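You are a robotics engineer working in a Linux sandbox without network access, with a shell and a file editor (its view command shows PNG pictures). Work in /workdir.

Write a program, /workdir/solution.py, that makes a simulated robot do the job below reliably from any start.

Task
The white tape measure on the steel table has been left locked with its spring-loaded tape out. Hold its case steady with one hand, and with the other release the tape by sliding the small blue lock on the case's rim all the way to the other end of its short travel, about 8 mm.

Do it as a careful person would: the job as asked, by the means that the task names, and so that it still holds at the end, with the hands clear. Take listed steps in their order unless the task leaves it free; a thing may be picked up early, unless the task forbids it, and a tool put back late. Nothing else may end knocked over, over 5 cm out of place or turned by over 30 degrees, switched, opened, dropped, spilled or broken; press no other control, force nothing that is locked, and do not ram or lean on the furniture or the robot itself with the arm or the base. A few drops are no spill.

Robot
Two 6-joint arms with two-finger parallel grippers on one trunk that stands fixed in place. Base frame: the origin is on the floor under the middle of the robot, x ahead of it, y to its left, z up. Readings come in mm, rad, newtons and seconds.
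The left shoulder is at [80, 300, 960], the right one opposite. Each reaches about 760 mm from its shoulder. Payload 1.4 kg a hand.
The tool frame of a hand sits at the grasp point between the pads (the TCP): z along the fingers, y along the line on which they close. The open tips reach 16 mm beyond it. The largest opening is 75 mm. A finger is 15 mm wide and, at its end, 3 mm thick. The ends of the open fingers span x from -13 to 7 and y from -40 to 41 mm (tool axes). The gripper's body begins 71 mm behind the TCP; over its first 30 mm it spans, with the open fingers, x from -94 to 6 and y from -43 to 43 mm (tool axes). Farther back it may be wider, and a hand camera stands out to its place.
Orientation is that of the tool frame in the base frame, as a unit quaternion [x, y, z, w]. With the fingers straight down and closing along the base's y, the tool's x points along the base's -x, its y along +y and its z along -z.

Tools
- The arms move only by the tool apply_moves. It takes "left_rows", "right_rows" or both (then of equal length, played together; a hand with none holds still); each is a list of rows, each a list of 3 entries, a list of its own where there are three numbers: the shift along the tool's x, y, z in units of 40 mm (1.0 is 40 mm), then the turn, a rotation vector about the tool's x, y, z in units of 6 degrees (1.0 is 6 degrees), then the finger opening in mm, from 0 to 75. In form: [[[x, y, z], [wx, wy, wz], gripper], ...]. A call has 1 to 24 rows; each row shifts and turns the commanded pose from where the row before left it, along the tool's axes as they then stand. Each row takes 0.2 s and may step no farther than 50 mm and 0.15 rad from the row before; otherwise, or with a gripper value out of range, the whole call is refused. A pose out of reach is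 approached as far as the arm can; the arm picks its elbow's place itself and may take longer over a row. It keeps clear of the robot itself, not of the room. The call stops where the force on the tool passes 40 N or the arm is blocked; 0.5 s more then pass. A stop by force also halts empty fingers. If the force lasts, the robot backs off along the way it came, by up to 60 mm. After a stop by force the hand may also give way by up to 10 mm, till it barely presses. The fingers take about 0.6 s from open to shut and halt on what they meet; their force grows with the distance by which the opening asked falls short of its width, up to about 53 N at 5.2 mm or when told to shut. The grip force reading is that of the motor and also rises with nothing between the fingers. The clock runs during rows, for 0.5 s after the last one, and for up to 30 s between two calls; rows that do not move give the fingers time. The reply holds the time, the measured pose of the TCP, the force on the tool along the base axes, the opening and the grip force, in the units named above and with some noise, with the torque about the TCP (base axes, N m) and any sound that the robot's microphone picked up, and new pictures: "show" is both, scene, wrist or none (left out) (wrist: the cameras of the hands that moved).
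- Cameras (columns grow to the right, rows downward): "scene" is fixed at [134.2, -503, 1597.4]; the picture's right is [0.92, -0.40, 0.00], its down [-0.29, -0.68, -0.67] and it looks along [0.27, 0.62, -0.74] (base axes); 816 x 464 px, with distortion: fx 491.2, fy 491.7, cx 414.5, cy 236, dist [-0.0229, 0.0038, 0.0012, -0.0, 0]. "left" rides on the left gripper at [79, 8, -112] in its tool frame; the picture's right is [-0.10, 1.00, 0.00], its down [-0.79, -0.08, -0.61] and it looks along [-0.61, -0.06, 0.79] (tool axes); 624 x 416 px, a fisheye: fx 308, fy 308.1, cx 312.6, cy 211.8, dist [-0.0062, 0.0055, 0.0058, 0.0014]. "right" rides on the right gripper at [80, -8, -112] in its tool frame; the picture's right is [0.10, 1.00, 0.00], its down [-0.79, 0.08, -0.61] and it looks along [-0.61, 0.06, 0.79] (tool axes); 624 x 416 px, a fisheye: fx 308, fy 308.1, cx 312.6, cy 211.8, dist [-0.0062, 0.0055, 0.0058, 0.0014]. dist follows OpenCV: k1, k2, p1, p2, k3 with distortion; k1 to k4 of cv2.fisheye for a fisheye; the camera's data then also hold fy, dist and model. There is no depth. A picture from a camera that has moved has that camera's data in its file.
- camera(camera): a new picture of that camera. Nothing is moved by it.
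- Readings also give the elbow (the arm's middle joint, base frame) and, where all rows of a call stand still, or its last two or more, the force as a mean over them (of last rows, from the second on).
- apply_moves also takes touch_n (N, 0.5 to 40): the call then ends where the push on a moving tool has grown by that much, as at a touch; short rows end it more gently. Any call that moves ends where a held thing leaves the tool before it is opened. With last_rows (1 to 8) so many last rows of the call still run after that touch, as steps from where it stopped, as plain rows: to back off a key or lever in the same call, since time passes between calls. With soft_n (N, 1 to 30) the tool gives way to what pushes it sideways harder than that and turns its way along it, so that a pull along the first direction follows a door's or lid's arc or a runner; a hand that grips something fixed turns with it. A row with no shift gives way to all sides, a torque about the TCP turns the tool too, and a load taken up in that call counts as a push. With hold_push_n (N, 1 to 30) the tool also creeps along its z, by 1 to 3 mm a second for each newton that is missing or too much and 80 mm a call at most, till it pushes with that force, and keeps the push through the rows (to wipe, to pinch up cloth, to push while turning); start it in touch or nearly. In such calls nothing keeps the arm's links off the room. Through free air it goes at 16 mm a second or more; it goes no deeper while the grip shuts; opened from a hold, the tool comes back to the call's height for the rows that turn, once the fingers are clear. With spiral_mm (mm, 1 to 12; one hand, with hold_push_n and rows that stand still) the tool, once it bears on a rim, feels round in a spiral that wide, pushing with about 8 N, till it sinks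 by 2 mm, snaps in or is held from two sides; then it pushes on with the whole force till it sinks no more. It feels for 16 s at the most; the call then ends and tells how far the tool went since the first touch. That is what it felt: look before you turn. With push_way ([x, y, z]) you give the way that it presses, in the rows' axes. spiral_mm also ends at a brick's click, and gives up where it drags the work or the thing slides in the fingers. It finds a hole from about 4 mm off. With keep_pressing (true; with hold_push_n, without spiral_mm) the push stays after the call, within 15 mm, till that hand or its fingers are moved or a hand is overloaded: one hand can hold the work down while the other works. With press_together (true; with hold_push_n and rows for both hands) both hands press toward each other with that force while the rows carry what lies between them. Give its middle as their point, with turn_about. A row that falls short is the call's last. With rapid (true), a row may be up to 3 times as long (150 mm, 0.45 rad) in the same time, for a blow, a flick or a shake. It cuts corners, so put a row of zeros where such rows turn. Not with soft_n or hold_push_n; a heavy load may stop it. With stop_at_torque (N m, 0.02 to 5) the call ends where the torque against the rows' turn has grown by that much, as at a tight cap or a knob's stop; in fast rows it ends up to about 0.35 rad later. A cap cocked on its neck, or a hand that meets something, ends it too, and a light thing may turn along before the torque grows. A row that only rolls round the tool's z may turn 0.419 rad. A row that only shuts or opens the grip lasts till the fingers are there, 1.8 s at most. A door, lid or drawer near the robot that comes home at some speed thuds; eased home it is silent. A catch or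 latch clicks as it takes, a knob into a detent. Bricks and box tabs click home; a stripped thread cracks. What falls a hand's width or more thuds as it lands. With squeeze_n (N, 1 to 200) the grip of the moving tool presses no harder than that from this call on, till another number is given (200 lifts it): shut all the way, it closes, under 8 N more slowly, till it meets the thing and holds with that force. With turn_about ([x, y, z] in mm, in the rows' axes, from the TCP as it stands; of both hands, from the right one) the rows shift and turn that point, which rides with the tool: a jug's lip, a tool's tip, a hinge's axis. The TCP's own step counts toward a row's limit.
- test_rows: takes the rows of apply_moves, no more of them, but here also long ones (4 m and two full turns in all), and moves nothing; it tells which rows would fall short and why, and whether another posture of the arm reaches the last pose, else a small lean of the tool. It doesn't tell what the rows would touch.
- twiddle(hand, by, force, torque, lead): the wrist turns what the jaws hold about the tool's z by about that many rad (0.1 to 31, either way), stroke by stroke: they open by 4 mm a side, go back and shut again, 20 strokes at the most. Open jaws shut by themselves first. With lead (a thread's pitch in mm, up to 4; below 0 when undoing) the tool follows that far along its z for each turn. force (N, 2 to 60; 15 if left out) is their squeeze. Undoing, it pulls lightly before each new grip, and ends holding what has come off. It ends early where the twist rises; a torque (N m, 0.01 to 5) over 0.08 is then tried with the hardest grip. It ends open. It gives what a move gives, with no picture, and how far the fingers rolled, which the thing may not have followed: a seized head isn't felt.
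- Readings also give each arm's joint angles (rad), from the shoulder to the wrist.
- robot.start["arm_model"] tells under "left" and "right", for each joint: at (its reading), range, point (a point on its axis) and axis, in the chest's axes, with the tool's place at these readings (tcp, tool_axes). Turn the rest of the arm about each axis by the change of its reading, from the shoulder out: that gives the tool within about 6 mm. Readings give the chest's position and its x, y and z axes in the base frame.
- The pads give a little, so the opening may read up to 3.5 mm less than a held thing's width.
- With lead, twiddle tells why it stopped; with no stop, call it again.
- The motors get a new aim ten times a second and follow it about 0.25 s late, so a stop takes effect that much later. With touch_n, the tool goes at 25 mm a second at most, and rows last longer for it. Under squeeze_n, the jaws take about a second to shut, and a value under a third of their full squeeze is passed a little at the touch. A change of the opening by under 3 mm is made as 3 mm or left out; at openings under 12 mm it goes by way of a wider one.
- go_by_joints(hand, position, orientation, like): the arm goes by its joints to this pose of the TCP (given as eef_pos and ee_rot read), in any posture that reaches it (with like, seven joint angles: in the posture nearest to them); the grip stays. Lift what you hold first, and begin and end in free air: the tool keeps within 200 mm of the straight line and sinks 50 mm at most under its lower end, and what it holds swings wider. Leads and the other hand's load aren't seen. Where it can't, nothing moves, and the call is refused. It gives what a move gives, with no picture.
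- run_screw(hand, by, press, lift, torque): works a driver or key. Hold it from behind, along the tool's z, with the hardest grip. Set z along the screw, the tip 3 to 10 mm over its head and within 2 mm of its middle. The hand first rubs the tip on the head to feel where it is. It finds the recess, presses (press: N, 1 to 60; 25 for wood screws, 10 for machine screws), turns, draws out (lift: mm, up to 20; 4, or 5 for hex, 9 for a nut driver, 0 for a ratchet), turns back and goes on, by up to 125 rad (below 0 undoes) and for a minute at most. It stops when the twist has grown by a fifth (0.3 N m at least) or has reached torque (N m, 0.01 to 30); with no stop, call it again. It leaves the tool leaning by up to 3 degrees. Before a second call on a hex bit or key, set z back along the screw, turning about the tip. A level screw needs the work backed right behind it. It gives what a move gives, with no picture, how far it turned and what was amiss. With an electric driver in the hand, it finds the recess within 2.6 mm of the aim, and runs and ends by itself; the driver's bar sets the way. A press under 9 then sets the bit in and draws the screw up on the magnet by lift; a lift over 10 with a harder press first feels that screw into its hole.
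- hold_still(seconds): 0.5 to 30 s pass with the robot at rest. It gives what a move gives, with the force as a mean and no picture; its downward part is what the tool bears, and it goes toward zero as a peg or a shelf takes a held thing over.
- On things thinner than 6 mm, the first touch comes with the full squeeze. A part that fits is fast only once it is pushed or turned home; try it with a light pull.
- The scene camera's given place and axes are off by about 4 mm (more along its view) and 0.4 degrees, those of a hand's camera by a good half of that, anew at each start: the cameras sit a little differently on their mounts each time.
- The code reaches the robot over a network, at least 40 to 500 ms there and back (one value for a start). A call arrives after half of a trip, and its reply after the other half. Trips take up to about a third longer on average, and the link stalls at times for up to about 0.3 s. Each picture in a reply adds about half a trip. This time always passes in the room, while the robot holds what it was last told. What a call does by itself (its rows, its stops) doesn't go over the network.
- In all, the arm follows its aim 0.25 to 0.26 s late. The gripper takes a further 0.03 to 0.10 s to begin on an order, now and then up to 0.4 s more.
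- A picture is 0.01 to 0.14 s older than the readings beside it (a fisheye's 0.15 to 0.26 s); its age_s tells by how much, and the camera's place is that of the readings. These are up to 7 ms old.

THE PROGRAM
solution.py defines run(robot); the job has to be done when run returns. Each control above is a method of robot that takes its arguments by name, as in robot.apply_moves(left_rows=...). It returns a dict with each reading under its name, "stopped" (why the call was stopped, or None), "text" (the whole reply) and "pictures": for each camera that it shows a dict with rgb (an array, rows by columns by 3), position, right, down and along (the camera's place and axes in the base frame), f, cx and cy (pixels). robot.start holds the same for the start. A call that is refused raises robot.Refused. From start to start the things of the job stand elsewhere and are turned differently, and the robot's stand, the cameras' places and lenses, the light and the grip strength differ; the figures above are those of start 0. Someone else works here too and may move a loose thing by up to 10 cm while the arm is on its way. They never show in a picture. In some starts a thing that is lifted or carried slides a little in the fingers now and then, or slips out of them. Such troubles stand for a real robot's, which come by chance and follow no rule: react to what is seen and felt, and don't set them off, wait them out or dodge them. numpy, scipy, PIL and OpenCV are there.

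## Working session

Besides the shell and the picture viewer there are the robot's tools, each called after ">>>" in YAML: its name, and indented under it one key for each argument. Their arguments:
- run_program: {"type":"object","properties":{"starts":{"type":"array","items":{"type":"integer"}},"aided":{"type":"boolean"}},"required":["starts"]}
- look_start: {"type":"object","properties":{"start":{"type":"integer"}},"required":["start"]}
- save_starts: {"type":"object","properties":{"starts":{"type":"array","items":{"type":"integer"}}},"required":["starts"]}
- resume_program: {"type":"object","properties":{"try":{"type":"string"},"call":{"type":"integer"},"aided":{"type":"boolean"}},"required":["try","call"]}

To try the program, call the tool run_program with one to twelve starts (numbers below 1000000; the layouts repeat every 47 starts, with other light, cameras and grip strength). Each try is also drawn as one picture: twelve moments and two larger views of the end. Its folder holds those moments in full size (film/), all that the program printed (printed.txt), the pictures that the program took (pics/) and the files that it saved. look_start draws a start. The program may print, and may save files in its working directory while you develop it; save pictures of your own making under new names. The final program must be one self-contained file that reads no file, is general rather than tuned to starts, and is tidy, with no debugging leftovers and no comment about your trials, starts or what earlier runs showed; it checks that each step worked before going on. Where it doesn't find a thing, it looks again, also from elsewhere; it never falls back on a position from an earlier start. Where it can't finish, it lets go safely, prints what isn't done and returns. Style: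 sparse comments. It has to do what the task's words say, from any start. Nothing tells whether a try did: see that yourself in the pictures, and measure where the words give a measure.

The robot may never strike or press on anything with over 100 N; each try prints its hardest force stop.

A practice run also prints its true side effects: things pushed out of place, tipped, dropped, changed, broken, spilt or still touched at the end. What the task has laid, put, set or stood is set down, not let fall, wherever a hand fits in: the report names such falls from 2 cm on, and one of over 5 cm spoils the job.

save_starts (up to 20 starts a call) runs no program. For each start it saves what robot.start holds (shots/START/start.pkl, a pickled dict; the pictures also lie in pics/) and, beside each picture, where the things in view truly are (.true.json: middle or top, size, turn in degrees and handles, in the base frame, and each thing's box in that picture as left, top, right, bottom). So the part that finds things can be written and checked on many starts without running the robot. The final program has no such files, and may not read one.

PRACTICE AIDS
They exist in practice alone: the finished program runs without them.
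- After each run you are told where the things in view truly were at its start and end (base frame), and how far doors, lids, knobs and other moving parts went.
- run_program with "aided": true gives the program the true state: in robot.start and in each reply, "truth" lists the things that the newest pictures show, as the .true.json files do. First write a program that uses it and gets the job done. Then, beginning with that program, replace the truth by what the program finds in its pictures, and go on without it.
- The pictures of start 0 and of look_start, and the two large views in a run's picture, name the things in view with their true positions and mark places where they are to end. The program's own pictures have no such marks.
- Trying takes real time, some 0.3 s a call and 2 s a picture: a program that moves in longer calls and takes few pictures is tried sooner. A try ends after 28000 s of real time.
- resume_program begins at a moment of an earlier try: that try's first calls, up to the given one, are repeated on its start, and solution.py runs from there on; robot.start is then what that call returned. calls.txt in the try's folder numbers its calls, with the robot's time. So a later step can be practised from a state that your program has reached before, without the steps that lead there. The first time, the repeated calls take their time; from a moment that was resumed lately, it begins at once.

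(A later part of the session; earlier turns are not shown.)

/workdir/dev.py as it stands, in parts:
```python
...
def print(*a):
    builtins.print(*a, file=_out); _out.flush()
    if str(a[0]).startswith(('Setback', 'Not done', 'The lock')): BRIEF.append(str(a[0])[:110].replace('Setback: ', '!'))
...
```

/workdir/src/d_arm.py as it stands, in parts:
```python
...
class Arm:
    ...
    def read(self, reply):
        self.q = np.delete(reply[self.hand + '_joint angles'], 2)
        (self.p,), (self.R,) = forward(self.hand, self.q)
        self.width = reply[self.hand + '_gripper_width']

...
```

```bash
cd /workdir && cat > lg.sh <<'E'
#!/bin/bash
# lg.sh RUN from to : compact log
python3 - "$@" <<'P'
import sys,re
L=open(f'/workdir/runs/{sys.argv[1]}/log.txt').read().split('\n'); a,b=int(sys.argv[2]),int(sys.argv[3]); cur=0; out=[]
for l in L:
    m=re.match(r'(\d+) \d+s ',l)
    if m: cur=int(m[1])
    if not a<=cur<=b or not l.strip() or l.startswith(('mount','  stopped')): continue
    l=re.sub(r'\[\s+','[',re.sub(r'\s+',' ',l)).replace("'","").replace(' L None','').replace(' left=None','').replace('. ',' ').replace('.]',']')
    if m: out.append(re.sub(r'^(\d+) \d+s',r'\1',l).replace(' ok','').replace('case ',''))
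    elif out and re.match(r' (force|miss|press|left|room)',l): out[-1]+=' ##'+re.sub(r' (off|shift)=\[.*?\]','',l)
    else: out.append(l[:260])
print('\n'.join(out))
P
E
chmod +x lg.sh; ./lg.sh 018_start29 8 40; ./lg.sh 018_start18 1 20
```

```text
8 l hold 111 36 [538.5 93.2 891.2] -100.0 tilt [-4.4 1.5] tip [-2 -6.8 19.7] F [1 -0 16] | [541.0, 99.0] -98.0 lock 8.0 ## press=18.5 miss=[-0.5 0.1 -1.6] lag=97.2
9 r pinch 111 43 [538.1 103.3 897.1] -97.0 tilt [-2.5 -2 ] tip [11.3 51.2 70.4] F [3 -4 0] | [541.0, 99.0] -98.0 lock 8.0
 slide right {cost: 1.69, p: [26.57, 44.6, 8.89], q: [0.41, 1.18, 0.65, 0.51, 0.86, 0.88], opening: 36.13, overlap: 5.53, over_table: 2.1} z [-0.81 0.11 -0.57] x [-0.09 -0.99 -0.07] ## room=35.7
10 r pinch 106 42 [538.4 103 896.8] -97.0 tilt [-2.6 -2 ] tip [10.4 51.9 70.4] F [4 -8 0] | [541.0, 99.0] -98.0 lock 8.0
11 r pinch 119 42 [536.1 101.9 895.5] -97.0 tilt [-2.3 -1.8] tip [27.5 53.6 37.4] F [4 -8 -1] | [541.0, 99.0] -98.0 lock 8.0
12 r pinch 111 42 [536.2 101.8 896.6] -97.1 tilt [-2.4 -1.9] tip [30.5 49.2 31.7] F [4 -7 0] | [541.0, 99.0] -98.0 lock 8.0 ## miss=[-0.9 0.8 19.4]
13 r pinch 118 41 [535.9 101.5 896.2] -96.8 tilt [-2.4 -1.9] tip [31.4 48.5 12.8] F [3 -4 1] | [541.0, 99.0] -98.0 lock 8.0 ## miss=[0.1 0.1 0.5]
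14 r pinch 129 38 [535.1 100.8 895.8] -96.7 tilt [-2.1 -1.9] tip [14.2 46.6 1.2] F [5 -8 1] | [541.0, 99.0] -98.0 lock 8.0 ## miss=[0.6 1.1 1.5]
15 r pinch 131 40 [535.5 101.3 896.8] -96.7 tilt [-2.2 -2 ] tip [13.8 47.1 -1.6] F [3 -6 1] | [541.0, 99.0] -98.0 lock 7.9 ## miss=[0.2 1.7 -1.3] width=25.2 expected=26.1
16 r slide 126 37 [536.3 101.8 896.8] -96.7 tilt [-2.1 -2.1] tip [13.5 47.1 -1.6] F [-1 7 -0] | [541.0, 99.0] -98.0 lock 7.7 ## force=2 weight=0.0 gone=0.3 lag=11.1 width=24.8
17 r slide 131 38 [535.7 102.8 896.8] -96.4 tilt [-2.2 -2.1] tip [13.1 47.1 -1.6] F [7 -9 -0] | [541.0, 99.0] -97.0 lock 7.2 ## force=3.0 weight=0.0 gone=0.6 lag=14.9 width=24.8
18 r slide 130 40 [535.1 103.7 897 ] -96.2 tilt [-2.2 -2.2] tip [12.8 47.1 -1.6] F [7 -7 0] | [541.0, 99.0] -97.0 lock 6.8 ## force=4.0 weight=0.0 gone=1.0 lag=19.7 width=24.8
19 r slide 135 40 [535.3 104.3 896.4] -96.0 tilt [-2.1 -2.2] tip [12.1 47.1 -1.5] F [8 -3 -0] | [541.0, 99.0] -97.0 lock 5.9 ## force=5.0 weight=0.0 gone=1.7 lag=25.0 width=24.8
20 r slide 134 39 [536.2 105.1 898.1] -95.2 tilt [-2.2 -2.2] tip [12 47.1 -1.4] F [6 3 1] | [541.0, 100.0] -96.0 lock 5.6 ## force=6.0 weight=0.0 gone=1.7 lag=29.4 width=24.4
21 r slide 139 40 [539 106 897.8] -94.7 tilt [-2.2 -2.3] tip [11.9 47.2 -1.3] F [11 -10 -2] | [542.0, 100.0] -96.0 lock 5.3 ## force=7.0 weight=0.0 gone=1.9 lag=36.1 width=24.4
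 > stopped in row 4 (right hand): the force on the tool passed its limit at 40 N (the readings are from after the stop); the commanded pose is now the measured one
Setback: the right arm was held up: stopped in row 4 (right hand): the force on the tool passed its limit at 40 N (the readings are from after the stop); the commanded pose is now the measured one.
 > stopped in row 4 (right hand): the force on the tool passed its limit at 40 N (the readings are from after the stop); the commanded pose is now the measured one
Setback: the right arm was held up: stopped in row 4 (right hand): the force on the tool passed its limit at 40 N (the readings are from after the stop); the commanded pose is now the measured one.
22 r choose 115 50 [533.3 104.9 896.1] -93.8 tilt [-2.6 -1.6] tip [15.2 63.4 69.6] F [1 -2 0] | [540.0, 103.0] -95.0 lock 3.2
23 l choose 156 60 [551.4 94.2 902.8] -97.5 tilt [-5.3 1.3] tip [-7.6 15.4 165.6] F [-0 -0 -0] | [540.0, 103.0] -95.0 lock 3.2
 hold left {room: 30.49, cost: 0.25, p: [-5.63, 0.19, 36.18], q: [0.24, 0.72, 1.11, 0.88, 1.35, 1.12], foot: [-6.0, 3.0, 16.0], press: 18.03, point: [-8.0, 6.0, 20.0], opening: 0.0} z [0.26 0.29 -0.92] x [0.82 -0.58 0.04]
 slide right {cost: 4.17, p: [28.96, 44.23, 7.46], q: [0.4, 1.08, 0.99, 0.1, 0.79, 0.99], opening: 34.35, overlap: 5.27, over_table: 1.87} z [-0.88 0.19 -0.44] x [-0.17 -0.98 -0.08]
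24 l hold 147 60 [551.7 96.8 904.2] -97.6 tilt [-5.6 1.5] tip [-5.3 31.5 181.1] F [-1 -6 -2] L 3.25 | [540.0, 103.0] -95.0 lock 3.2
25 l hold 128 59 [548.7 96.2 901.5] -97.7 tilt [-5.7 1.8] tip [-2.6 43.9 146.1] F [-0 3 2] | [540.0, 103.0] -95.0 lock 3.2
26 l hold 141 60 [549.9 96.7 901.8] -97.6 tilt [-6 1.7] tip [1.2 41.1 140.8] F [-1 1 2] L 3.25 | [540.0, 103.0] -95.0 lock 3.2
27 l hold 148 59 [549.5 95.3 901.9] -97.6 tilt [-6.1 1.6] tip [2.5 42.2 141.8] F [-1 -0 1] | [540.0, 103.0] -95.0 lock 3.2
28 l hold 139 60 [549.3 95 902.1] -97.5 tilt [-6 1.7] tip [7.2 40.6 139.1] F [0 0 2] | [540.0, 103.0] -95.0 lock 3.2
Setback: the left hand doesnt settle where it should.
Not done: the lock isnt known to be at the other end.
1 r choose 141 54 [560.6 228.5 887.1] 125.6 tilt [6.5 -1.9] tip [-9.7 15.8 92.5] F [0 6 -2] L 7.5 | [564.0, 228.0] 127.0 lock 8.0
 hold right {room: 7.31, cost: 5.59, p: [-32.2, 3.87, 27.64], q: [0.6, 1.35, 0.6, -0.01, 1.05, 1.49], foot: [6.3, -3.0, 16.0], press: 7.8, point: [-20.0, -6.0, 20.0], opening: 0.0} z [0.44 -0.85 -0.29] x [0.88 0.47 -0.02]
 slide left {cost: 1.73, p: [16.35, 55.54, 7.49], q: [0.26, 0.34, 1.89, 0.26, 1.92, 0.86], opening: 37.19, overlap: 4.34, over_table: 5.17} z [-0.24 -0.6 -0.77] x [-0.18 0.8 -0.57]
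2 r hold 151 56 [563 226.3 890.2] 126.2 tilt [6.6 -2 ] tip [-13.4 -4.1 95.8] F [0 0 1] L 7.5 | [564.0, 228.0] 127.0 lock 8.0
3 r hold 143 49 [563.9 228 890.7] 126.3 tilt [6.7 -2 ] tip [-23.4 -5.4 55.7] F [-1 -13 0] L 7.75 | [564.0, 228.0] 127.0 lock 8.0
4 r hold 123 42 [567.8 226.3 890.4] 126.0 tilt [6.7 -2 ] tip [-21.9 -5.4 27 ] F [-1 -6 -1] L 8.0 | [564.0, 228.0] 127.0 lock 8.0
5 r hold 127 43 [567.7 227.4 891.4] 126.1 tilt [6.7 -2.1] tip [-24.7 -7.2 27.6] F [-1 6 -1] L 8.0 | [564.0, 228.0] 127.0 lock 8.0
6 r hold 118 37 [567.9 227.6 890.9] 126.1 tilt [6.6 -2.2] tip [-23.8 -7.9 24.9] F [-1 3 -0] L 7.75 | [564.0, 228.0] 127.0 lock 8.0
7 r hold 126 41 [568 226.8 891.3] 126.3 tilt [6.7 -2.1] tip [-23.9 -8.9 29 ] F [0 4 -1] L 8.0 | [564.0, 228.0] 127.0 lock 8.0
8 r hold 107 36 [567.3 226.2 887 ] 125.7 tilt [6.8 -1.5] tip [-23.9 -9.7 21.5] F [1 4 5] L 7.75 | [564.0, 228.0] 127.0 lock 8.0 ## press=4.0 miss=[1.2 0.1 -1.5] lag=53.7
 > stopped in row 2 (right hand): the arm was blocked (hand on something outside); the commanded pose is now the measured one
Setback: the right arm was held up: stopped in row 2 (right hand): the arm was blocked (hand on something outside); the commanded pose is now the measured one.
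9 l choose 139 50 [565.7 227.3 886.3] 125.8 tilt [-0.5 -1.9] tip [8.6 47.6 66.2] F [2 1 1] L 7.75 | [564.0, 228.0] 127.0 lock 8.0
10 r choose 147 54 [561 228.6 887.8] 125.4 tilt [6.4 -2 ] tip [-9.8 16.1 87.9] F [0 -3 1] L 7.5 | [564.0, 228.0] 127.0 lock 8.0
 hold right {room: 4.37, cost: 5.62, p: [-32.25, 3.8, 27.65], q: [0.6, 1.35, 0.59, -0.01, 1.06, 1.49], foot: [6.3, -3.0, 16.0], press: 7.81, point: [-20.0, -6.0, 20.0], opening: 0.0} z [0.45 -0.85 -0.29] x [0.88 0.47 -0.01]
 slide left {cost: 1.24, p: [16.3, 54.69, 8.87], q: [0.27, 0.36, 1.86, 0.3, 1.96, 0.85], opening: 36.81, overlap: 5.19, over_table: 7.51} z [-0.2 -0.61 -0.77] x [-0.15 0.79 -0.59]
11 r hold 152 53 [564 225.9 889.6] 125.9 tilt [6.7 -2 ] tip [-14.3 -5.3 86.9] F [1 4 0] L 7.5 | [564.0, 228.0] 127.0 lock 8.0
12 r hold 149 46 [565.4 227.5 892.3] 126.0 tilt [6.6 -2.2] tip [-22.3 -6.5 46.8] F [-1 -12 0] L 7.75 | [564.0, 228.0] 127.0 lock 8.0
13 r hold 132 41 [566.9 227.5 892 ] 126.1 tilt [6.7 -2.1] tip [-24.2 -7.8 28.9] F [-1 -3 -1] L 7.75 | [564.0, 228.0] 127.0 lock 8.0
14 r hold 121 37 [566.5 227.2 888.6] 125.9 tilt [6.7 -1.7] tip [-24.3 -8.4 21.7] F [1 8 4] L 7.75 | [564.0, 228.0] 127.0 lock 8.0 ## press=4.0 miss=[0.8 1.3 -1.2] lag=42.6
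 > stopped in row 3 (right hand): the arm was blocked (hand on something outside); the commanded pose is now the measured one
Setback: the right arm was held up: stopped in row 3 (right hand): the arm was blocked (hand on something outside); the commanded pose is now the measured one.
Not done: the lock isnt known to be at the other end.
```

```bash
cd /workdir && ./lg.sh 018_start2 9 19; ./lg.sh 018_start2 28 37;  ./lg.sh 018_start5 9 33
```

```text
9 l pinch 104 34 [557 21.4 883.8] -63.6 tilt [0.6 -0.3] tip [18.5 47.6 69.3] F [1 0 1] | [556.0, 23.0] -63.0 lock 8.0
10 l pinch 99 36 [557.2 20.6 883.5] -63.7 tilt [0.7 -0.2] tip [0.1 50.2 35.1] F [-5 -6 -1] | [556.0, 23.0] -63.0 lock 8.0 ## miss=[1.3 1.5 23.2]
11 l pinch 103 36 [556.9 21.1 883.2] -63.5 tilt [0.9 -0.4] tip [-2.1 49.5 11 ] F [-5 -4 -1] | [556.0, 23.0] -63.0 lock 8.0 ## miss=[-0.9 0.8 -0.9]
12 l pinch 100 33 [557 21 883.3] -63.6 tilt [0.8 -0.5] tip [15.8 46.3 1.8] F [-2 -2 1] | [556.0, 23.0] -63.0 lock 8.0
13 l pinch 99 34 [556.5 20.8 883.7] -62.8 tilt [0.8 -0.6] tip [15.6 45.7 -0.1] F [-5 -4 1] | [556.0, 23.0] -62.0 lock 8.0
14 l pinch 106 35 [556.3 22.1 883.4] -61.4 tilt [0.9 -0.5] tip [16.9 45.5 -1.2] F [-6 -3 1] | [555.0, 24.0] -61.0 lock 8.0
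15 l pinch 102 32 [554.9 22.1 883.1] -60.0 tilt [0.9 -0.5] tip [16.5 45.5 0.6] F [-8 -6 -1] | [554.0, 24.0] -59.0 lock 8.0 ## miss=[0.9 2.1 1.8]
16 l pinch 109 35 [555.1 21.8 883.1] -60.5 tilt [0.9 -0.3] tip [15.4 45.7 -2 ] F [-3 0 0] | [554.0, 24.0] -60.0 lock 8.0 ## miss=[-0.2 2.4 -0.7] width=26.4 expected=26.6
 > stopped in row 2 (left hand): the held thing left the tool; the commanded pose is now the measured one
Setback: the left arm was held up: stopped in row 2 (left hand): the held thing left the tool; the commanded pose is now the measured one.
 > stopped in row 1 (left hand): the held thing left the tool; the commanded pose is now the measured one
17 l withdraw 98 33 [557.2 22.2 883.8] -63.8 tilt [0.7 -0.4] tip [-12.7 47.1 16.2] F [4 6 -1] | [555.0, 21.0] -64.0 lock 8.0

18 l check 117 60 [556.6 24.9 884 ] -64.0 tilt [0.1 -1.6] tip [-12 16.1 80.3] F [0 0 1] L 9.0 | [555.0, 21.0] -64.0 lock 8.0
Setback: the lock is 9 mm short of its stop.
19 l choose 140 59 [556.8 19.8 882.9] -64.0 tilt [0.9 -0.2] tip [10.7 39.5 72.1] F [-3 -5 0] | [555.0, 21.0] -64.0 lock 8.0
28 l pinch 100 34 [556.7 19.8 882.6] -63.9 tilt [0.7 -0.4] tip [15.4 48.9 72.1] F [-1 1 1] | [555.0, 21.0] -64.0 lock 8.0
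29 l pinch 95 32 [556 19 882.7] -64.0 tilt [0.9 -0.4] tip [-5.2 51.4 31.7] F [-2 -3 2] | [555.0, 21.0] -64.0 lock 8.0 ## miss=[-0.1 2.7 21.9]
30 l pinch 99 29 [556.2 19.1 882.6] -64.1 tilt [0.9 -0.3] tip [-5.2 47.4 10.3] F [-4 -4 2] | [555.0, 21.0] -64.0 lock 8.0 ## miss=[-0.1 -1.2 0.5]
31 l pinch 97 26 [556.6 19.7 882.8] -64.7 tilt [1.2 0.2] tip [11.8 46.8 1.9] F [-4 -4 1] | [555.0, 21.0] -64.0 lock 8.0
32 l pinch 96 27 [556 19.2 883.1] -63.9 tilt [1 0.1] tip [14.3 45.9 0.2] F [-4 -4 1] | [554.0, 22.0] -63.0 lock 8.0
33 l pinch 95 27 [555.3 19.3 882.6] -63.0 tilt [1 0.2] tip [15.1 45.9 1.6] F [-4 -4 1] | [554.0, 22.0] -62.0 lock 8.0
34 l pinch 94 28 [554.7 20.1 882.9] -61.7 tilt [1 0.3] tip [15.2 45.9 1.1] F [-4 -4 1] | [553.0, 23.0] -61.0 lock 8.0 ## miss=[1.1 2.6 0.7]
35 l pinch 99 30 [554.6 20.1 882.4] -61.7 tilt [1.1 0.1] tip [15.9 45.9 -2.2] F [-2 2 1] | [553.0, 22.0] -61.0 lock 8.0 ## miss=[1.8 2.6 -2.6] width=23.1 expected=24.2
36 l slide 92 20 [555 20.8 882.5] -61.6 tilt [1.1 0 ] tip [15.6 46 -2.1] F [4 6 1] | [553.0, 22.0] -61.0 lock 8.0 ## force=2 weight=0 gone=0.3 lag=8.7 width=23.0
37 l slide 94 29 [556.1 22.5 882.1] -61.1 tilt [1 -0.1] tip [15.9 45.9 -2.1] F [4 4 -0] | [553.0, 22.0] -61.0 lock 8.0 ## force=3.0 weight=1.0 gone=0.1 lag=18.7 width=23.0
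9 l hold 97 47 [621.3 247.8 887.8] -148.1 tilt [-3 -1.5] tip [3.4 0.2 23 ] F [-1 0 13] | [621.0, 244.0] -149.0 lock 8.0 ## press=15.3 miss=[-0.3 0.5 -0.6] lag=95.5
10 r pinch 101 30 [619.5 249.1 897.3] -148.9 tilt [0.6 -2.7] tip [13 42.6 78.1] F [0 1 2] | [621.0, 244.0] -149.0 lock 8.0
 slide right {cost: 2.93, p: [30.48, 44.8, 8.12], q: [0.73, 1.27, 0.67, 0.1, 1.85, 1.7], opening: 34.28, overlap: 4.92, over_table: 2.69} z [-0.89 0.13 -0.44] x [-0.11 -0.99 -0.06] ## room=35.5
11 r pinch 101 29 [619.5 248.8 898 ] -148.9 tilt [0.6 -2.8] tip [13.1 42.4 76.2] F [6 1 1] | [621.0, 244.0] -149.0 lock 8.0
12 r pinch 104 34 [622.3 244.4 897.4] -149.1 tilt [0.8 -3.1] tip [34.6 41.5 34.7] F [9 2 -0] | [621.0, 244.0] -149.0 lock 8.0
13 r pinch 100 35 [623 244.4 898 ] -149.3 tilt [0.6 -2.8] tip [34.9 46.7 34.1] F [8 1 1] | [621.0, 244.0] -149.0 lock 8.0 ## miss=[-0.9 -1.9 23.3]
14 r pinch 107 38 [622.7 243.9 897.9] -149.1 tilt [0.7 -3.1] tip [34.9 48.5 11.8] F [9 1 -0] | [621.0, 244.0] -149.0 lock 8.0 ## miss=[-0.9 -0.1 1 ]
15 r pinch 120 39 [622.1 243.6 896.5] -149.2 tilt [0.8 -3.1] tip [15.5 45 4.6] F [9 0 1] | [621.0, 244.0] -149.0 lock 8.0
16 r pinch 120 41 [621.9 244.1 897.9] -149.2 tilt [0.7 -3.1] tip [15.9 46 0.8] F [10 0 1] | [621.0, 244.0] -149.0 lock 8.0 ## miss=[-0.3 0.2 -0.3]
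17 r pinch 114 42 [622.6 243.5 898 ] -149.1 tilt [0.7 -3.2] tip [16.4 46.4 -1 ] F [8 1 2] | [621.0, 244.0] -149.0 lock 8.0 ## miss=[0.2 0.6 -2.1] width=21.4 expected=24.3
18 r slide 114 42 [623.7 242.6 898 ] -149.0 tilt [0.7 -3.1] tip [16.5 46.4 -1 ] F [12 2 2] | [621.0, 244.0] -149.0 lock 7.9 ## force=2 weight=0 gone=-0.0 lag=7.1 width=21.4
19 r slide 112 42 [623.4 243.3 898 ] -148.8 tilt [0.7 -3.2] tip [16.2 46.5 -1 ] F [11 1 2] | [621.0, 244.0] -148.0 lock 7.6 ## force=3.0 weight=0.7 gone=0.3 lag=7.5 width=21.4
20 r slide 110 42 [623.5 243.7 898.7] -148.9 tilt [0.7 -3.2] tip [14.9 46.5 -0.9] F [3 -1 2] | [621.0, 244.0] -148.0 lock 6.2 ## force=4.0 weight=0.7 gone=1.6 lag=8.8 width=21.4
21 r slide 116 42 [624.4 242.7 897.8] -148.9 tilt [0.7 -3.2] tip [13.4 46.5 -0.9] F [12 0 -0] | [621.0, 244.0] -148.0 lock 4.7 ## force=4.0 weight=0.7 gone=3.0 lag=7.9 width=21.4
22 r slide 113 38 [624 243.3 897.9] -148.8 tilt [0.7 -3.2] tip [12.4 46.5 -1 ] F [8 1 2] | [622.0, 244.0] -148.0 lock 3.8 ## force=4.0 weight=0.7 gone=4.1 lag=9.3 width=21.4
23 r slide 117 41 [624.1 243.5 898.6] -148.6 tilt [0.6 -3.2] tip [11.8 46.5 -0.9] F [13 2 2] | [622.0, 244.0] -148.0 lock 3.0 ## force=4.0 weight=0.7 gone=4.6 lag=8.9 width=21.4
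24 r slide 124 39 [624 244 898.2] -147.6 tilt [0.7 -3.2] tip [12 46.6 -0.8] F [6 0 2] | [622.0, 245.0] -147.0 lock 2.8 ## force=5.0 weight=0.7 gone=4.5 lag=12.9 width=21.4
25 r slide 120 41 [625.4 243.8 899.6] -146.8 tilt [0.5 -3.3] tip [11.8 46.5 -0.8] F [2 -1 1] | [622.0, 245.0] -146.0 lock 2.5 ## force=6.0 weight=0.7 gone=4.6 lag=14.3 width=21.1
26 r slide 115 37 [625.3 244.6 898.5] -144.9 tilt [0.6 -3.1] tip [11.7 46.6 -0.8] F [10 0 -0] | [623.0, 246.0] -145.0 lock 1.8 ## force=7.0 weight=0.7 gone=4.7 lag=20.7 width=21.1
27 r slide 109 36 [626.8 245.4 899.6] -142.6 tilt [0.6 -3.2] tip [11.7 46.6 -0.6] F [10 -1 -1] | [623.0, 246.0] -142.0 lock 1.3 ## force=8.0 weight=0.7 gone=4.6 lag=21.2 width=20.7
28 r slide 103 36 [627.6 246.7 898.4] -140.5 tilt [0.7 -3 ] tip [11.9 46.7 -0.6] F [3 -2 2] | [623.0, 247.0] -140.0 lock 1.0 ## force=9.0 weight=0.7 gone=4.3 lag=9.7 width=20.3
29 r slide 106 38 [627 247 899.1] -138.7 tilt [0.8 -3 ] tip [11.3 46.7 -0.6] F [3 -2 1] | [623.0, 247.0] -138.0 lock -0.0 ## force=10.0 weight=0.7 gone=4.9 lag=7.3 width=19.9
Setback: the case slipped.
30 r withdraw 103 41 [624.8 246.3 900.5] -138.9 tilt [0.8 -2.9] tip [31.5 53 -1 ] F [-10 1 -2] | [623.0, 247.0] -138.0 lock 0.0

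31 l check 158 52 [630.9 240.4 898.8] -137.6 tilt [-4.7 1 ] tip [64.8 23 65.2] F [-1 -0 0] L -0.25 | [623.0, 247.0] -138.0 lock 0.0
The lock is at the other end and the tape is released.
```

```bash
cd /workdir && ls && cat mk.sh && wc -l src/*.py dev.py && cat src/a_geo.py
```

```text
ba.py
base.py
ctl.py
dev.py
e1.py
e2.py
e3.py
e4.py
edges.py
kin.py
lay.pkl
lg.sh
log.txt
mk.sh
mont.py
pics
plan.py
pp.pkl
runs
scenefits.pkl
sheet.py
shots
show.py
solution.py
sph.py
src
src_v1
src_v2
start0
summ.py
t1.py
t10.py
t11.py
t12.py
t13.py
t14.py
t15.py
t16.py
t17.py
t2.py
t3.py
t4.py
t5.py
t6.py
t7.py
t8.py
t9.py
tips.py
view
vis.py
wristfits.pkl
x1.py
x2.py
#!/bin/bash
cd /workdir; if [ "$1" = final ]; then cat src/[a-e]_*.py > solution.py; else cat src/[a-e]_*.py dev.py > solution.py; fi; python3 -c "import solution"
  165 src/a_geo.py
  228 src/b_vis.py
  185 src/c_plan.py
  136 src/d_arm.py
  222 src/e_job.py
   72 dev.py
 1008 total
"""Release a tape measure: one hand presses the case to the table, the other slides its lock.

Case axes: x along the tape, y toward the lock, z up, from the middle of the case.
"""
from contextlib import suppress
from types import SimpleNamespace

import cv2
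import numpy as np
from scipy.spatial.transform import Rotation as Rot

UP = np.array([0, 0, 1.])
TABLE_Z = 865.


class Setback(Exception):
    """A step did not work out; the hands let go and the job is begun again."""


def unit(v):
    v = np.asarray(v, float)
    return v / np.linalg.norm(v, axis=-1, keepdims=True)


def rotz(angle):
    return Rot.from_euler('z', angle).as_matrix()


def yaw_of(R):
    return np.arctan2(R[1, 0], R[0, 0])


def angle_between(A, B):
    return np.arccos(np.clip(((A * B).sum((-1, -2)) - 1) / 2, -1, 1))


def grid(*axes):
    return np.stack(np.meshgrid(*axes, indexing='ij'), -1).reshape(-1, len(axes))


def directions(azimuths, elevations):
    a, e = np.radians(grid(azimuths, elevations)).T
    return np.c_[np.cos(a) * np.cos(e), np.sin(a) * np.cos(e), np.sin(e)]


# Arms

SIDE = {'left': -1, 'right': 1}
JOINT_LOW = np.array([-2.583, -1.536, .035, -1.536, .035, -2.059])
JOINT_HIGH = np.array([3.019, 2.059, 3.054, 1.536, 3.107, 2.059])
STIFFNESS = np.array([80, 80, 80, 10, 10, 10.])  # N m / rad
FRICTION_LAG = np.array([.003, .012, .008, .006, .005, .003])  # rad
MOST_GIVE = 98.  # mm between the commanded and the measured pose
OFFSET, UPPER, FORE, WRIST, ELBOW_KINK = 20., 264., 252.24, 74., .2402
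TOOL = np.array([44, 0, 166.3])
TIP = np.array([0, 0, 16.])
CAMERA = np.array([80, 0, -112.])


def shoulder(hand):
    return np.array([60, -300. * SIDE[hand], 960])


def inverse(hand, p, R):
    """Joint angles, and the reach to spare, for one or many tool poses."""
    p, R, s = np.atleast_2d(p), R.reshape(-1, 3, 3), SIDE[hand]
    c = p - R @ TOOL - shoulder(hand)
    azimuth = np.arctan2(c[:, 1], c[:, 0])
    R = rotz(-azimuth[:, None]) @ R
    pitch = (np.arctan2(R[:, 0, 2], R[:, 2, 2]) + np.pi / 2) % (2 * np.pi) - np.pi / 2
    yaw = -np.arcsin(np.clip(R[:, 1, 2], -1, 1))
    roll = np.arctan2(R[:, 1, 0], R[:, 1, 1])
    out = np.hypot(c[:, 0], c[:, 1]) - WRIST * np.sin(pitch) - OFFSET
    high = c[:, 2] - WRIST * np.cos(pitch)
    span = np.hypot(out, high)
    bend = np.arccos(np.clip((span ** 2 - UPPER ** 2 - FORE ** 2) / (2 * UPPER * FORE), -1, 1))
    lean = np.arctan2(out, high) - np.arctan2(FORE * np.sin(bend), UPPER + FORE * np.cos(bend))
    elbow = bend + ELBOW_KINK
    q = np.c_[s * azimuth, lean, elbow, pitch - lean - elbow, np.pi / 2 + s * yaw, s * roll]
    return q, UPPER + FORE - span


def links(hand, q):
    """Elbow, wrist, the hand's root and the tool's axes."""
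    s = SIDE[hand]
    out = np.c_[np.cos(s * q[:, 0]), np.sin(s * q[:, 0]), 0 * q[:, 0]]
    pitch = q[:, 1:4].sum(1)

    def along(angle):
        return out * np.sin(angle)[:, None] + UP * np.cos(angle)[:, None]

    elbow = shoulder(hand) + OFFSET * out + UPPER * along(q[:, 1])
    wrist = elbow + FORE * along(q[:, 1] + q[:, 2] - ELBOW_KINK)
    R = Rot.from_euler('ZY', np.c_[s * q[:, 0], pitch]) * Rot.from_euler('XZ', s * (q[:, 4:] - [np.pi / 2, 0]))
    return elbow, wrist, wrist + WRIST * along(pitch), along(pitch - np.pi / 2), R.as_matrix()


def forward(hand, q):
    _, _, root, _, R = links(hand, np.atleast_2d(q))
    return root + R @ TOOL, R


def joint_room(q):
    return np.minimum(q - JOINT_LOW, JOINT_HIGH - q).min(-1)


def raised(hand, q, height):
    """The same posture swung up at the shoulder, which is always within reach."""
    q = np.array(np.atleast_2d(q))
    q[:, 1] -= height / (np.linalg.norm((forward(hand, q)[0] - shoulder(hand))[:, :2], axis=1) - OFFSET)
    return q


def give(hand, q, point, force):
    """How far each joint has to aim past q for a point of the tool to bear with this force."""
    def work(q):
        p, R = forward(hand, q)
        return ((p + (R * point[..., None, :]).sum(-1)) * force).sum(1)

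    return np.stack([work(q + d) - work(q) for d in 1e-5 * np.eye(6)], 1) / 1e-2 / STIFFNESS


def bearable(hand, q, point, force):
    """How many times this force the arm can bring to bear without counting as blocked."""
    return MOST_GIVE / np.linalg.norm(forward(hand, q + give(hand, q, point, force))[0] - forward(hand, q)[0], axis=1)


def body_balls(hand, q, opening):
    """Balls that cover the fingers (the first 16), the hand with its camera and the forearm."""
    fingers = ((0, 0, 10, 7), (-6, 0, -4, 13), (-7, 4, -24, 15), (-27, 4, -22, 14),
               (-7, 9, -46, 17), (-34, 9, -44, 17), (-60, 9, -50, 17), (-82, 9, -54, 16))
    balls = [(x, s * (opening / 2 + y), z, r) for s in (-1, 1) for x, y, z, r in fingers]
    balls += [(x, y, -78, 27) for x in (-74, -44, -14) for y in (-23, 23)]
    balls += [(-44, 0, -112, 36), (-44, 0, -160, 38), (88, 0, -122, 26)] + [(x, 0, -124, 13) for x in (10, 35, 60)]
    balls = np.array(balls, float)
    elbow, wrist, root, ahead, R = links(hand, np.atleast_2d(q))
    arm = [root + 62 * ahead, (root + wrist) / 2] + [wrist + (elbow - wrist) * t for t in np.linspace(0, 1, 6)]
    on_hand = root[:, None] + np.einsum('nij,kj->nki', R, balls[:, :3] + TOOL)
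    return np.concatenate([on_hand, np.stack(arm, 1)], 1), np.r_[balls[:, 3], [42] * len(arm)]


def gap(a, b):
    (A, ra), (B, rb) = a, b
    square = (A * A).sum(-1)[..., :, None] + (B * B).sum(-1)[..., None, :] - 2 * A @ B.swapaxes(-1, -2)
    return (np.sqrt(np.maximum(square, 0)) - ra[:, None] - rb).min((-1, -2))


# The tape measure

HALF = np.array([40.1, 38.05, 20.])
CORNERS = (((1, 1), 28.7), ((-1, 1), 19.2), ((-1, -1), 19.2), ((1, -1), 6.2))
FILLET = 4.
TAPE = np.array([[0, -32, -12], [140, -28, 12]])
LABEL = np.array([23., 11.])
LOCK_AT, LOCK_HALF, TRAVEL = np.array([14., 42., 0.]), np.array([12., 3., 8.]), 8.


def case_extent(n):
    level = np.hypot(n[:, 0], n[:, 1])
    rim = np.max([n[:, :2] @ (sign * (HALF[:2] - r)) + (r - FILLET) * level for sign, r in CORNERS], 0)
    return rim + (HALF[2] - FILLET) * abs(n[:, 2]) + FILLET


def lock_extent(n):
    return n @ LOCK_AT + abs(n) @ (LOCK_HALF - 1) + 1
```

```bash
cd /workdir && cat src/b_vis.py
```

```text
# Seeing

class View:
    """A picture with its camera's place and axes in the base frame."""

    def __init__(self, picture):
        self.lens = picture
        self.rgb = picture['rgb'].astype(np.float32)
        self.eye = np.array(picture['position'], float)
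        u, _, v = np.linalg.svd(np.c_[picture['right'], picture['down'], picture['along']])
        self.axes = u @ v

    def pixel(self, points):
        x, y, z = np.moveaxis((points - self.eye) @ self.axes, -1, 0)
        lens, k = self.lens, self.lens['dist']
        if lens['model'] == 'fisheye':
            r = np.hypot(x, y) + 1e-9
            t = np.arctan2(r, z)
            s = t * np.polyval([*k[3::-1], 1], t * t) / r
            u, v = x * s, y * s
        else:
            x, y = x / np.maximum(z, 1), y / np.maximum(z, 1)
            r2 = np.minimum(x * x + y * y, 3)
            s = np.polyval([k[4], k[1], k[0], 1], r2)
            u = x * s + 2 * k[2] * x * y + k[3] * (r2 + 2 * x * x)
            v = y * s + 2 * k[3] * x * y + k[2] * (r2 + 2 * y * y)
        return np.stack([u * lens['f'] + lens['cx'], v * lens['fy'] + lens['cy']], -1)

    def across(self, points, tangents, sides):
        """Pixels of edge points, the edges' direction there and their normals toward the given sides."""
        uv = self.pixel(points)
        along = unit(self.pixel(points + .3 * tangents) - uv)
        normal = along[:, ::-1] * [-1, 1]
        return uv, along, normal * np.sign(((self.pixel(points + .3 * sides) - uv) * normal).sum(1))[:, None]


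def sample(image, uv):
    uv = np.clip(uv, -9, 9999).astype(np.float32)
    return cv2.remap(image, uv[..., 0], uv[..., 1], cv2.INTER_CUBIC)


def open_finger_edges(opening):
    rows = []
    for s in (-1, 1):
        y = s * (opening / 2 + .285)
        rows += [(6.3, y + s * (2.72 + .178 * d), 16 - d, 0, s * .178, -1, 0, s, 0) for d in np.linspace(1.5, 26, 14)]
        rows += [(-6 - .91 * d, y + s * .033 * d, 16 - d, -.91, 0, -1, 0, -s, 0) for d in np.linspace(2, 26, 14)]
        rows += [(x, y, 16, 1, 0, 0, 0, -s, 0) for x in np.linspace(-4, 4.3, 5)]
        rows += [(6.3, y + s * t, 16, 0, 1, 0, 0, 0, 1) for t in (.95, 1.35, 1.75)]
    return np.split(np.array(rows), 3, axis=1)


def mount_error(view, p, R, opening):
    """How far a hand's camera sits from its stated place, found from the open fingers, and how surely."""
    points, tangents, sides = (v @ R.T for v in open_finger_edges(opening))
    points = points + p
    grey = cv2.GaussianBlur(view.rgb.mean(2), (0, 0), .7)
    normal = view.across(points, tangents, sides)[2]
    shifts = grid(np.arange(-8, 8.1, .5), np.arange(-8, 8.1, .5), np.arange(-10, 10.1, 1)) @ view.axes.T
    uv = view.pixel(points - shifts[:, None])
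    step = np.log((sample(grey, uv + normal) + 15) / (sample(grey, uv - normal) + 15))
    shift = shifts[np.clip(np.maximum(step, -.4 * step), 0, .25).mean(1).argmax()]
    s = np.arange(-2.5, 2.51, .25)
    for _ in range(3):
        uv = view.pixel(points - shift)
        profile = sample(grey, uv[:, None] + normal[:, None] * s[:, None])
        slope = abs(profile[:, 4:] - profile[:, :-4])
        peak = np.maximum(slope - .6 * slope.max(1, keepdims=True), 0)
        offset = peak @ s[2:-2] / (peak.sum(1) + 1e-6)
        good = (slope.argmax(1) % (len(s) - 5) > 0) & (slope.max(1) > 3)
        J = np.stack([((view.pixel(points - shift - .01 * e) - uv) * normal).sum(1) / .01 for e in np.eye(3)], 1)
        weight = good / (1 + (offset / .6) ** 2) ** 2
        shift = shift + np.linalg.solve(J.T @ (J * weight[:, None]) + .01 * np.eye(3), J.T @ (weight * offset))
    return R.T @ shift, (good & (abs(offset) < .7)).mean()


def rim_points():
    points, normals = [], []
    middles = [sign * (HALF[:2] - r) for sign, r in CORNERS]
    for i, (on_corner, on_side) in enumerate(((16, 10), (12, 11), (12, 18), (3, 14))):
        j = (i + 1) % 4
        a = (i + np.r_[(np.arange(on_corner) + .5) / on_corner, np.ones(on_side)]) * np.pi / 2
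        t = np.r_[np.zeros(on_corner), (np.arange(on_side) + .5) / on_side][:, None]
        n = np.c_[np.cos(a), np.sin(a)]
        points.append((middles[i] + CORNERS[i][1] * n) * (1 - t) + (middles[j] + CORNERS[j][1] * n) * t)
        normals.append(n)
    return (np.pad(np.vstack(v), ((0, 0), (0, 1))) for v in (points, normals))


RIM, RIM_NORMAL = rim_points()
WHITE_POINTS = grid(np.linspace(-28, 28, 9), (-28, -22, -16, 17, 22, 27), [HALF[2]])
ON_LABEL, ON_OUTLINE, ON_BAND = range(3)


def case_edges(eye):
    """Edge points seen from eye, their tangents, the way to their darker side, their kind and if they show."""
    parts = []
    for out, count in (((1, 0), 10), ((-1, 0), 10), ((0, 1), 20), ((0, -1), 20)):
        label, out = np.r_[LABEL, 0], np.array([*out, 0.])
        along = np.cross(UP, out)
        points = HALF[2] * UP + out * label + np.linspace(-1, 1, count)[:, None] * along * (label - 1.5)
        parts.append((points, along + 0 * points, -out + 0 * points, [ON_LABEL] * count, [True] * count))
    along = np.cross(UP, RIM_NORMAL)
    core = RIM - (FILLET + .5) * RIM_NORMAL + (HALF[2] - FILLET) * UP
    sight = unit(eye - core)
    facing = (sight * RIM_NORMAL).sum(1)
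    out = unit(RIM_NORMAL * sight[:, 2:] - UP * facing[:, None])
    parts.append((core + FILLET * out, along, out, [ON_OUTLINE] * len(RIM), facing < -.05))
    for height, inset, least in ((9.2, .9, .1), (-7.75, .25, .2)):
        points = RIM + height * UP - inset * RIM_NORMAL
        facing = (unit(eye - points) * RIM_NORMAL).sum(1)
        parts.append((points, along, -np.sign(height) * UP + 0 * points, [ON_BAND] * len(RIM), facing > least))
    return [np.concatenate(x) for x in zip(*parts)]


def placed_edges(view, p, R):
    points, tangents, sides, kind, shows = case_edges(R.T @ (view.eye - p))
    return p + points @ R.T, tangents @ R.T, sides @ R.T, kind, shows


def trace_edges(view, p, R, reach):
    """Where the case's edges lie in the picture, within reach pixels of where this pose puts them."""
    points, tangents, sides, kind, shows = placed_edges(view, p, R)
    uv, along, normal = view.across(points, tangents, sides)
    s = np.arange(-reach - 3, reach + 3.01, .5)
    line = uv[:, None] + normal[:, None] * s[:, None]
    profile = sum(sample(view.rgb, line + k * along[:, None]) for k in (-1, 0, 1)) / 3
    white = np.percentile(sample(view.rgb, view.pixel(p + WHITE_POINTS @ R.T)[None])[0], 80, axis=0) + 1
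    profile = np.maximum(profile / white, .01)
    level = (profile * np.array([[1, 0, 0], [1 / 3] * 3, [0, 0, 1]])[kind][:, None]).sum(-1)
    drop, s = (level[:, :-2] - level[:, 2:])[:, 5:-5], s[6:-6]
    light, dark = profile[:, 2:-10], profile[:, 10:-2]
    tint = dark[..., 2] / dark[..., 0]
    plain = abs(np.log(light[..., 2] / light[..., 0])) < .25
    fitting = np.choose(kind[:, None], [plain & (light.min(-1) > .35) & (tint > 1.25),
                                        plain & (light.min(-1) > .45),
                                        (tint < .87) & (dark.mean(-1) < .75)])
    score = np.where(fitting, drop, 0) * (1 - .3 * (s / (reach + 1)) ** 2)
    row, i = np.arange(len(uv)), np.clip(score.argmax(1), 1, len(s) - 2)
    a, b, c = drop[row, i - 1], drop[row, i], drop[row, i + 1]
    offset = s[i] + .5 * np.clip(.5 * (a - c) / np.minimum(a - 2 * b + c, -1e-6), -1, 1)
    shows = shows & (uv > 3).all(1) & (uv < np.array(view.rgb.shape[1::-1]) - 4).all(1)
    return uv + normal * offset[:, None], normal, kind, shows & (score[row, i] > .03) & (b >= a) & (b >= c)


def fit_case(view, p, R, tilt=4., height=12., reaches=(8, 6, 4, 3, 2, 2)):
    """Refine the case's pose on its edges; tilt (degrees) and height (mm) tell how far these may be off."""
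    start_height, start_up, glow = p[2], R[:2, 2], .2

    def moved(x):
        return p + R @ x[3:6], R @ Rot.from_rotvec(x[:3]).as_matrix()

    def misfit(x):
        p1, R1 = moved(x)
        edge = ((uv - view.pixel(placed_edges(view, p1, R1)[0])) * normal).sum(1) - (glow + x[6]) * (kind != ON_BAND)
        return np.r_[edge[good], np.degrees(R1[:2, 2] - start_up) / tilt, (p1[2] - start_height) / height, (glow + x[6] - .2) / .4]

    for reach in reaches:
        uv, normal, kind, good = trace_edges(view, p, R, reach)
        if good.sum() < 20:
            return SimpleNamespace(p=p, R=R, edges=0, label=0)
        x, steps = np.zeros(7), np.array([1e-4] * 3 + [1e-2] * 4)
        error = misfit(x)
        J = np.stack([(misfit(d) - error) / h for d, h in zip(np.diag(steps), steps)], 1)
        for scale in np.maximum(.35 * reach * np.array([2, 2, 2, 1, 1, 1, 1, 1]), .5):
            rest = (error + J @ x)[:-4]
            weight = np.r_[np.where(kind[good] == ON_LABEL, 4, 2) / (1 + (rest / scale) ** 2) ** 2, 1, 1, 1, 1]
            x = -np.linalg.solve(J.T @ (J * weight[:, None]) + 1e-6 * np.eye(7), J.T @ (weight * error))
        (p, R), glow = moved(x), glow + x[6]
    matched = kind[good][abs(misfit(np.zeros(7))[:-4]) < .9]
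    return SimpleNamespace(p=p, R=R, edges=len(matched), label=int((matched == ON_LABEL).sum()))


def search_case(view, p, R, half, turns, count=1):
    """Likely poses within half mm of this one in the plane of its top, turned by one of turns."""
    mm, border = 1.5, 40
    axis = np.arange(-half - border * mm, half + border * mm, mm)
    plane = grid(axis, axis, [HALF[2]]).reshape(len(axis), len(axis), 3)
    red = cv2.GaussianBlur(sample(view.rgb[..., 0], view.pixel(p + plane @ R.T)), (0, 0), 1.)
    slopes = np.array([cv2.Sobel(red, cv2.CV_32F, 0, 1), cv2.Sobel(red, cv2.CV_32F, 1, 0)]) / 8
    slopes /= np.sqrt((slopes ** 2).sum(0) + (.06 * red + 3) ** 2)
    points, _, sides, kind, _ = case_edges(1e4 * UP)
    weight = np.array([1.5, 1, 0])[kind]
    scores = np.zeros((len(turns), *red.shape), np.float32)
    for score, turn in zip(scores, turns):
        cells = tuple(np.round(points @ rotz(turn).T / mm).astype(int).T[:2] + border)
        for slope, side in zip(slopes, rotz(turn) @ sides.T):
            kernel = np.zeros((2 * border + 1,) * 2, np.float32)
            np.add.at(kernel, cells, -side * weight / weight.sum())
            score += cv2.filter2D(slope, -1, kernel)
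    scores, plane = scores[:, border:-border, border:-border], plane[border:-border, border:-border] * [1, 1, 0]
    found = []
    for _ in range(count):
        k, i, j = np.unravel_index(scores.argmax(), scores.shape)
        found.append(SimpleNamespace(p=p + R @ plane[i, j], R=R @ rotz(turns[k]), score=scores[k, i, j]))
        scores[:, max(i - 8, 0):i + 9, max(j - 8, 0):j + 9] = -1
    return found


def lock_left(view, case):
    """How many mm the lock still has to go, or None where the picture doesn't show it well."""
    eye = case.R.T @ (view.eye - case.p)
    around = LOCK_AT - [TRAVEL / 2, 0, 0]
    across = unit(np.cross(eye - around, [1, 0, 0]))
    points = around + grid(np.arange(-26, 26.1, .5), np.arange(-12, 12.1, .5)) @ [unit(np.cross(across, eye - around)), across]
    colour = sample(view.rgb, view.pixel(case.p + points @ case.R.T)[None])[0].clip(0) + 8
    tint = np.log(colour[:, 2] / colour[:, 0])

    def entry(normals, extents):
        slope = (points - eye) @ normals.T
        t = (extents - normals @ eye) / np.where(slope == 0, 1e-9, slope)
        first, last = np.where(slope < 0, t, 0).max(1), np.where(slope < 0, np.inf, t).min(1)
        return np.where(first < last, first, np.inf)

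    normals = directions(np.arange(0, 360, 15), (-90, 0, 30, 60, 90))
    on_case = entry(normals, case_extent(normals))
    normals, lefts = unit(grid(*[(-1, 0, 1)] * 3)[np.arange(27) != 13]), np.arange(-4, 12.1, .25)
    covers = np.array([entry(normals, lock_extent(normals) + (left - TRAVEL) * normals[:, 0] - .2) < on_case for left in lefts])
    always, ever = covers[abs(lefts - TRAVEL / 2) <= TRAVEL / 2].all(0), covers.any(0)
    if always.sum() < 80 or ever.sum() < 1.35 * covers.sum(1).max():
        return None
    plain, full = np.percentile(tint[~ever], 85), np.median(tint[always])
    blue = np.clip((tint - plain) / max(full - plain, .01), 0, 1)
    best = (covers @ (2 * blue - 1)).argmax()
    if full - plain > .1 and blue[covers[best] & ~always].mean() > .55 and blue[ever & ~covers[best]].mean() < .15:
        return lefts[best]
```

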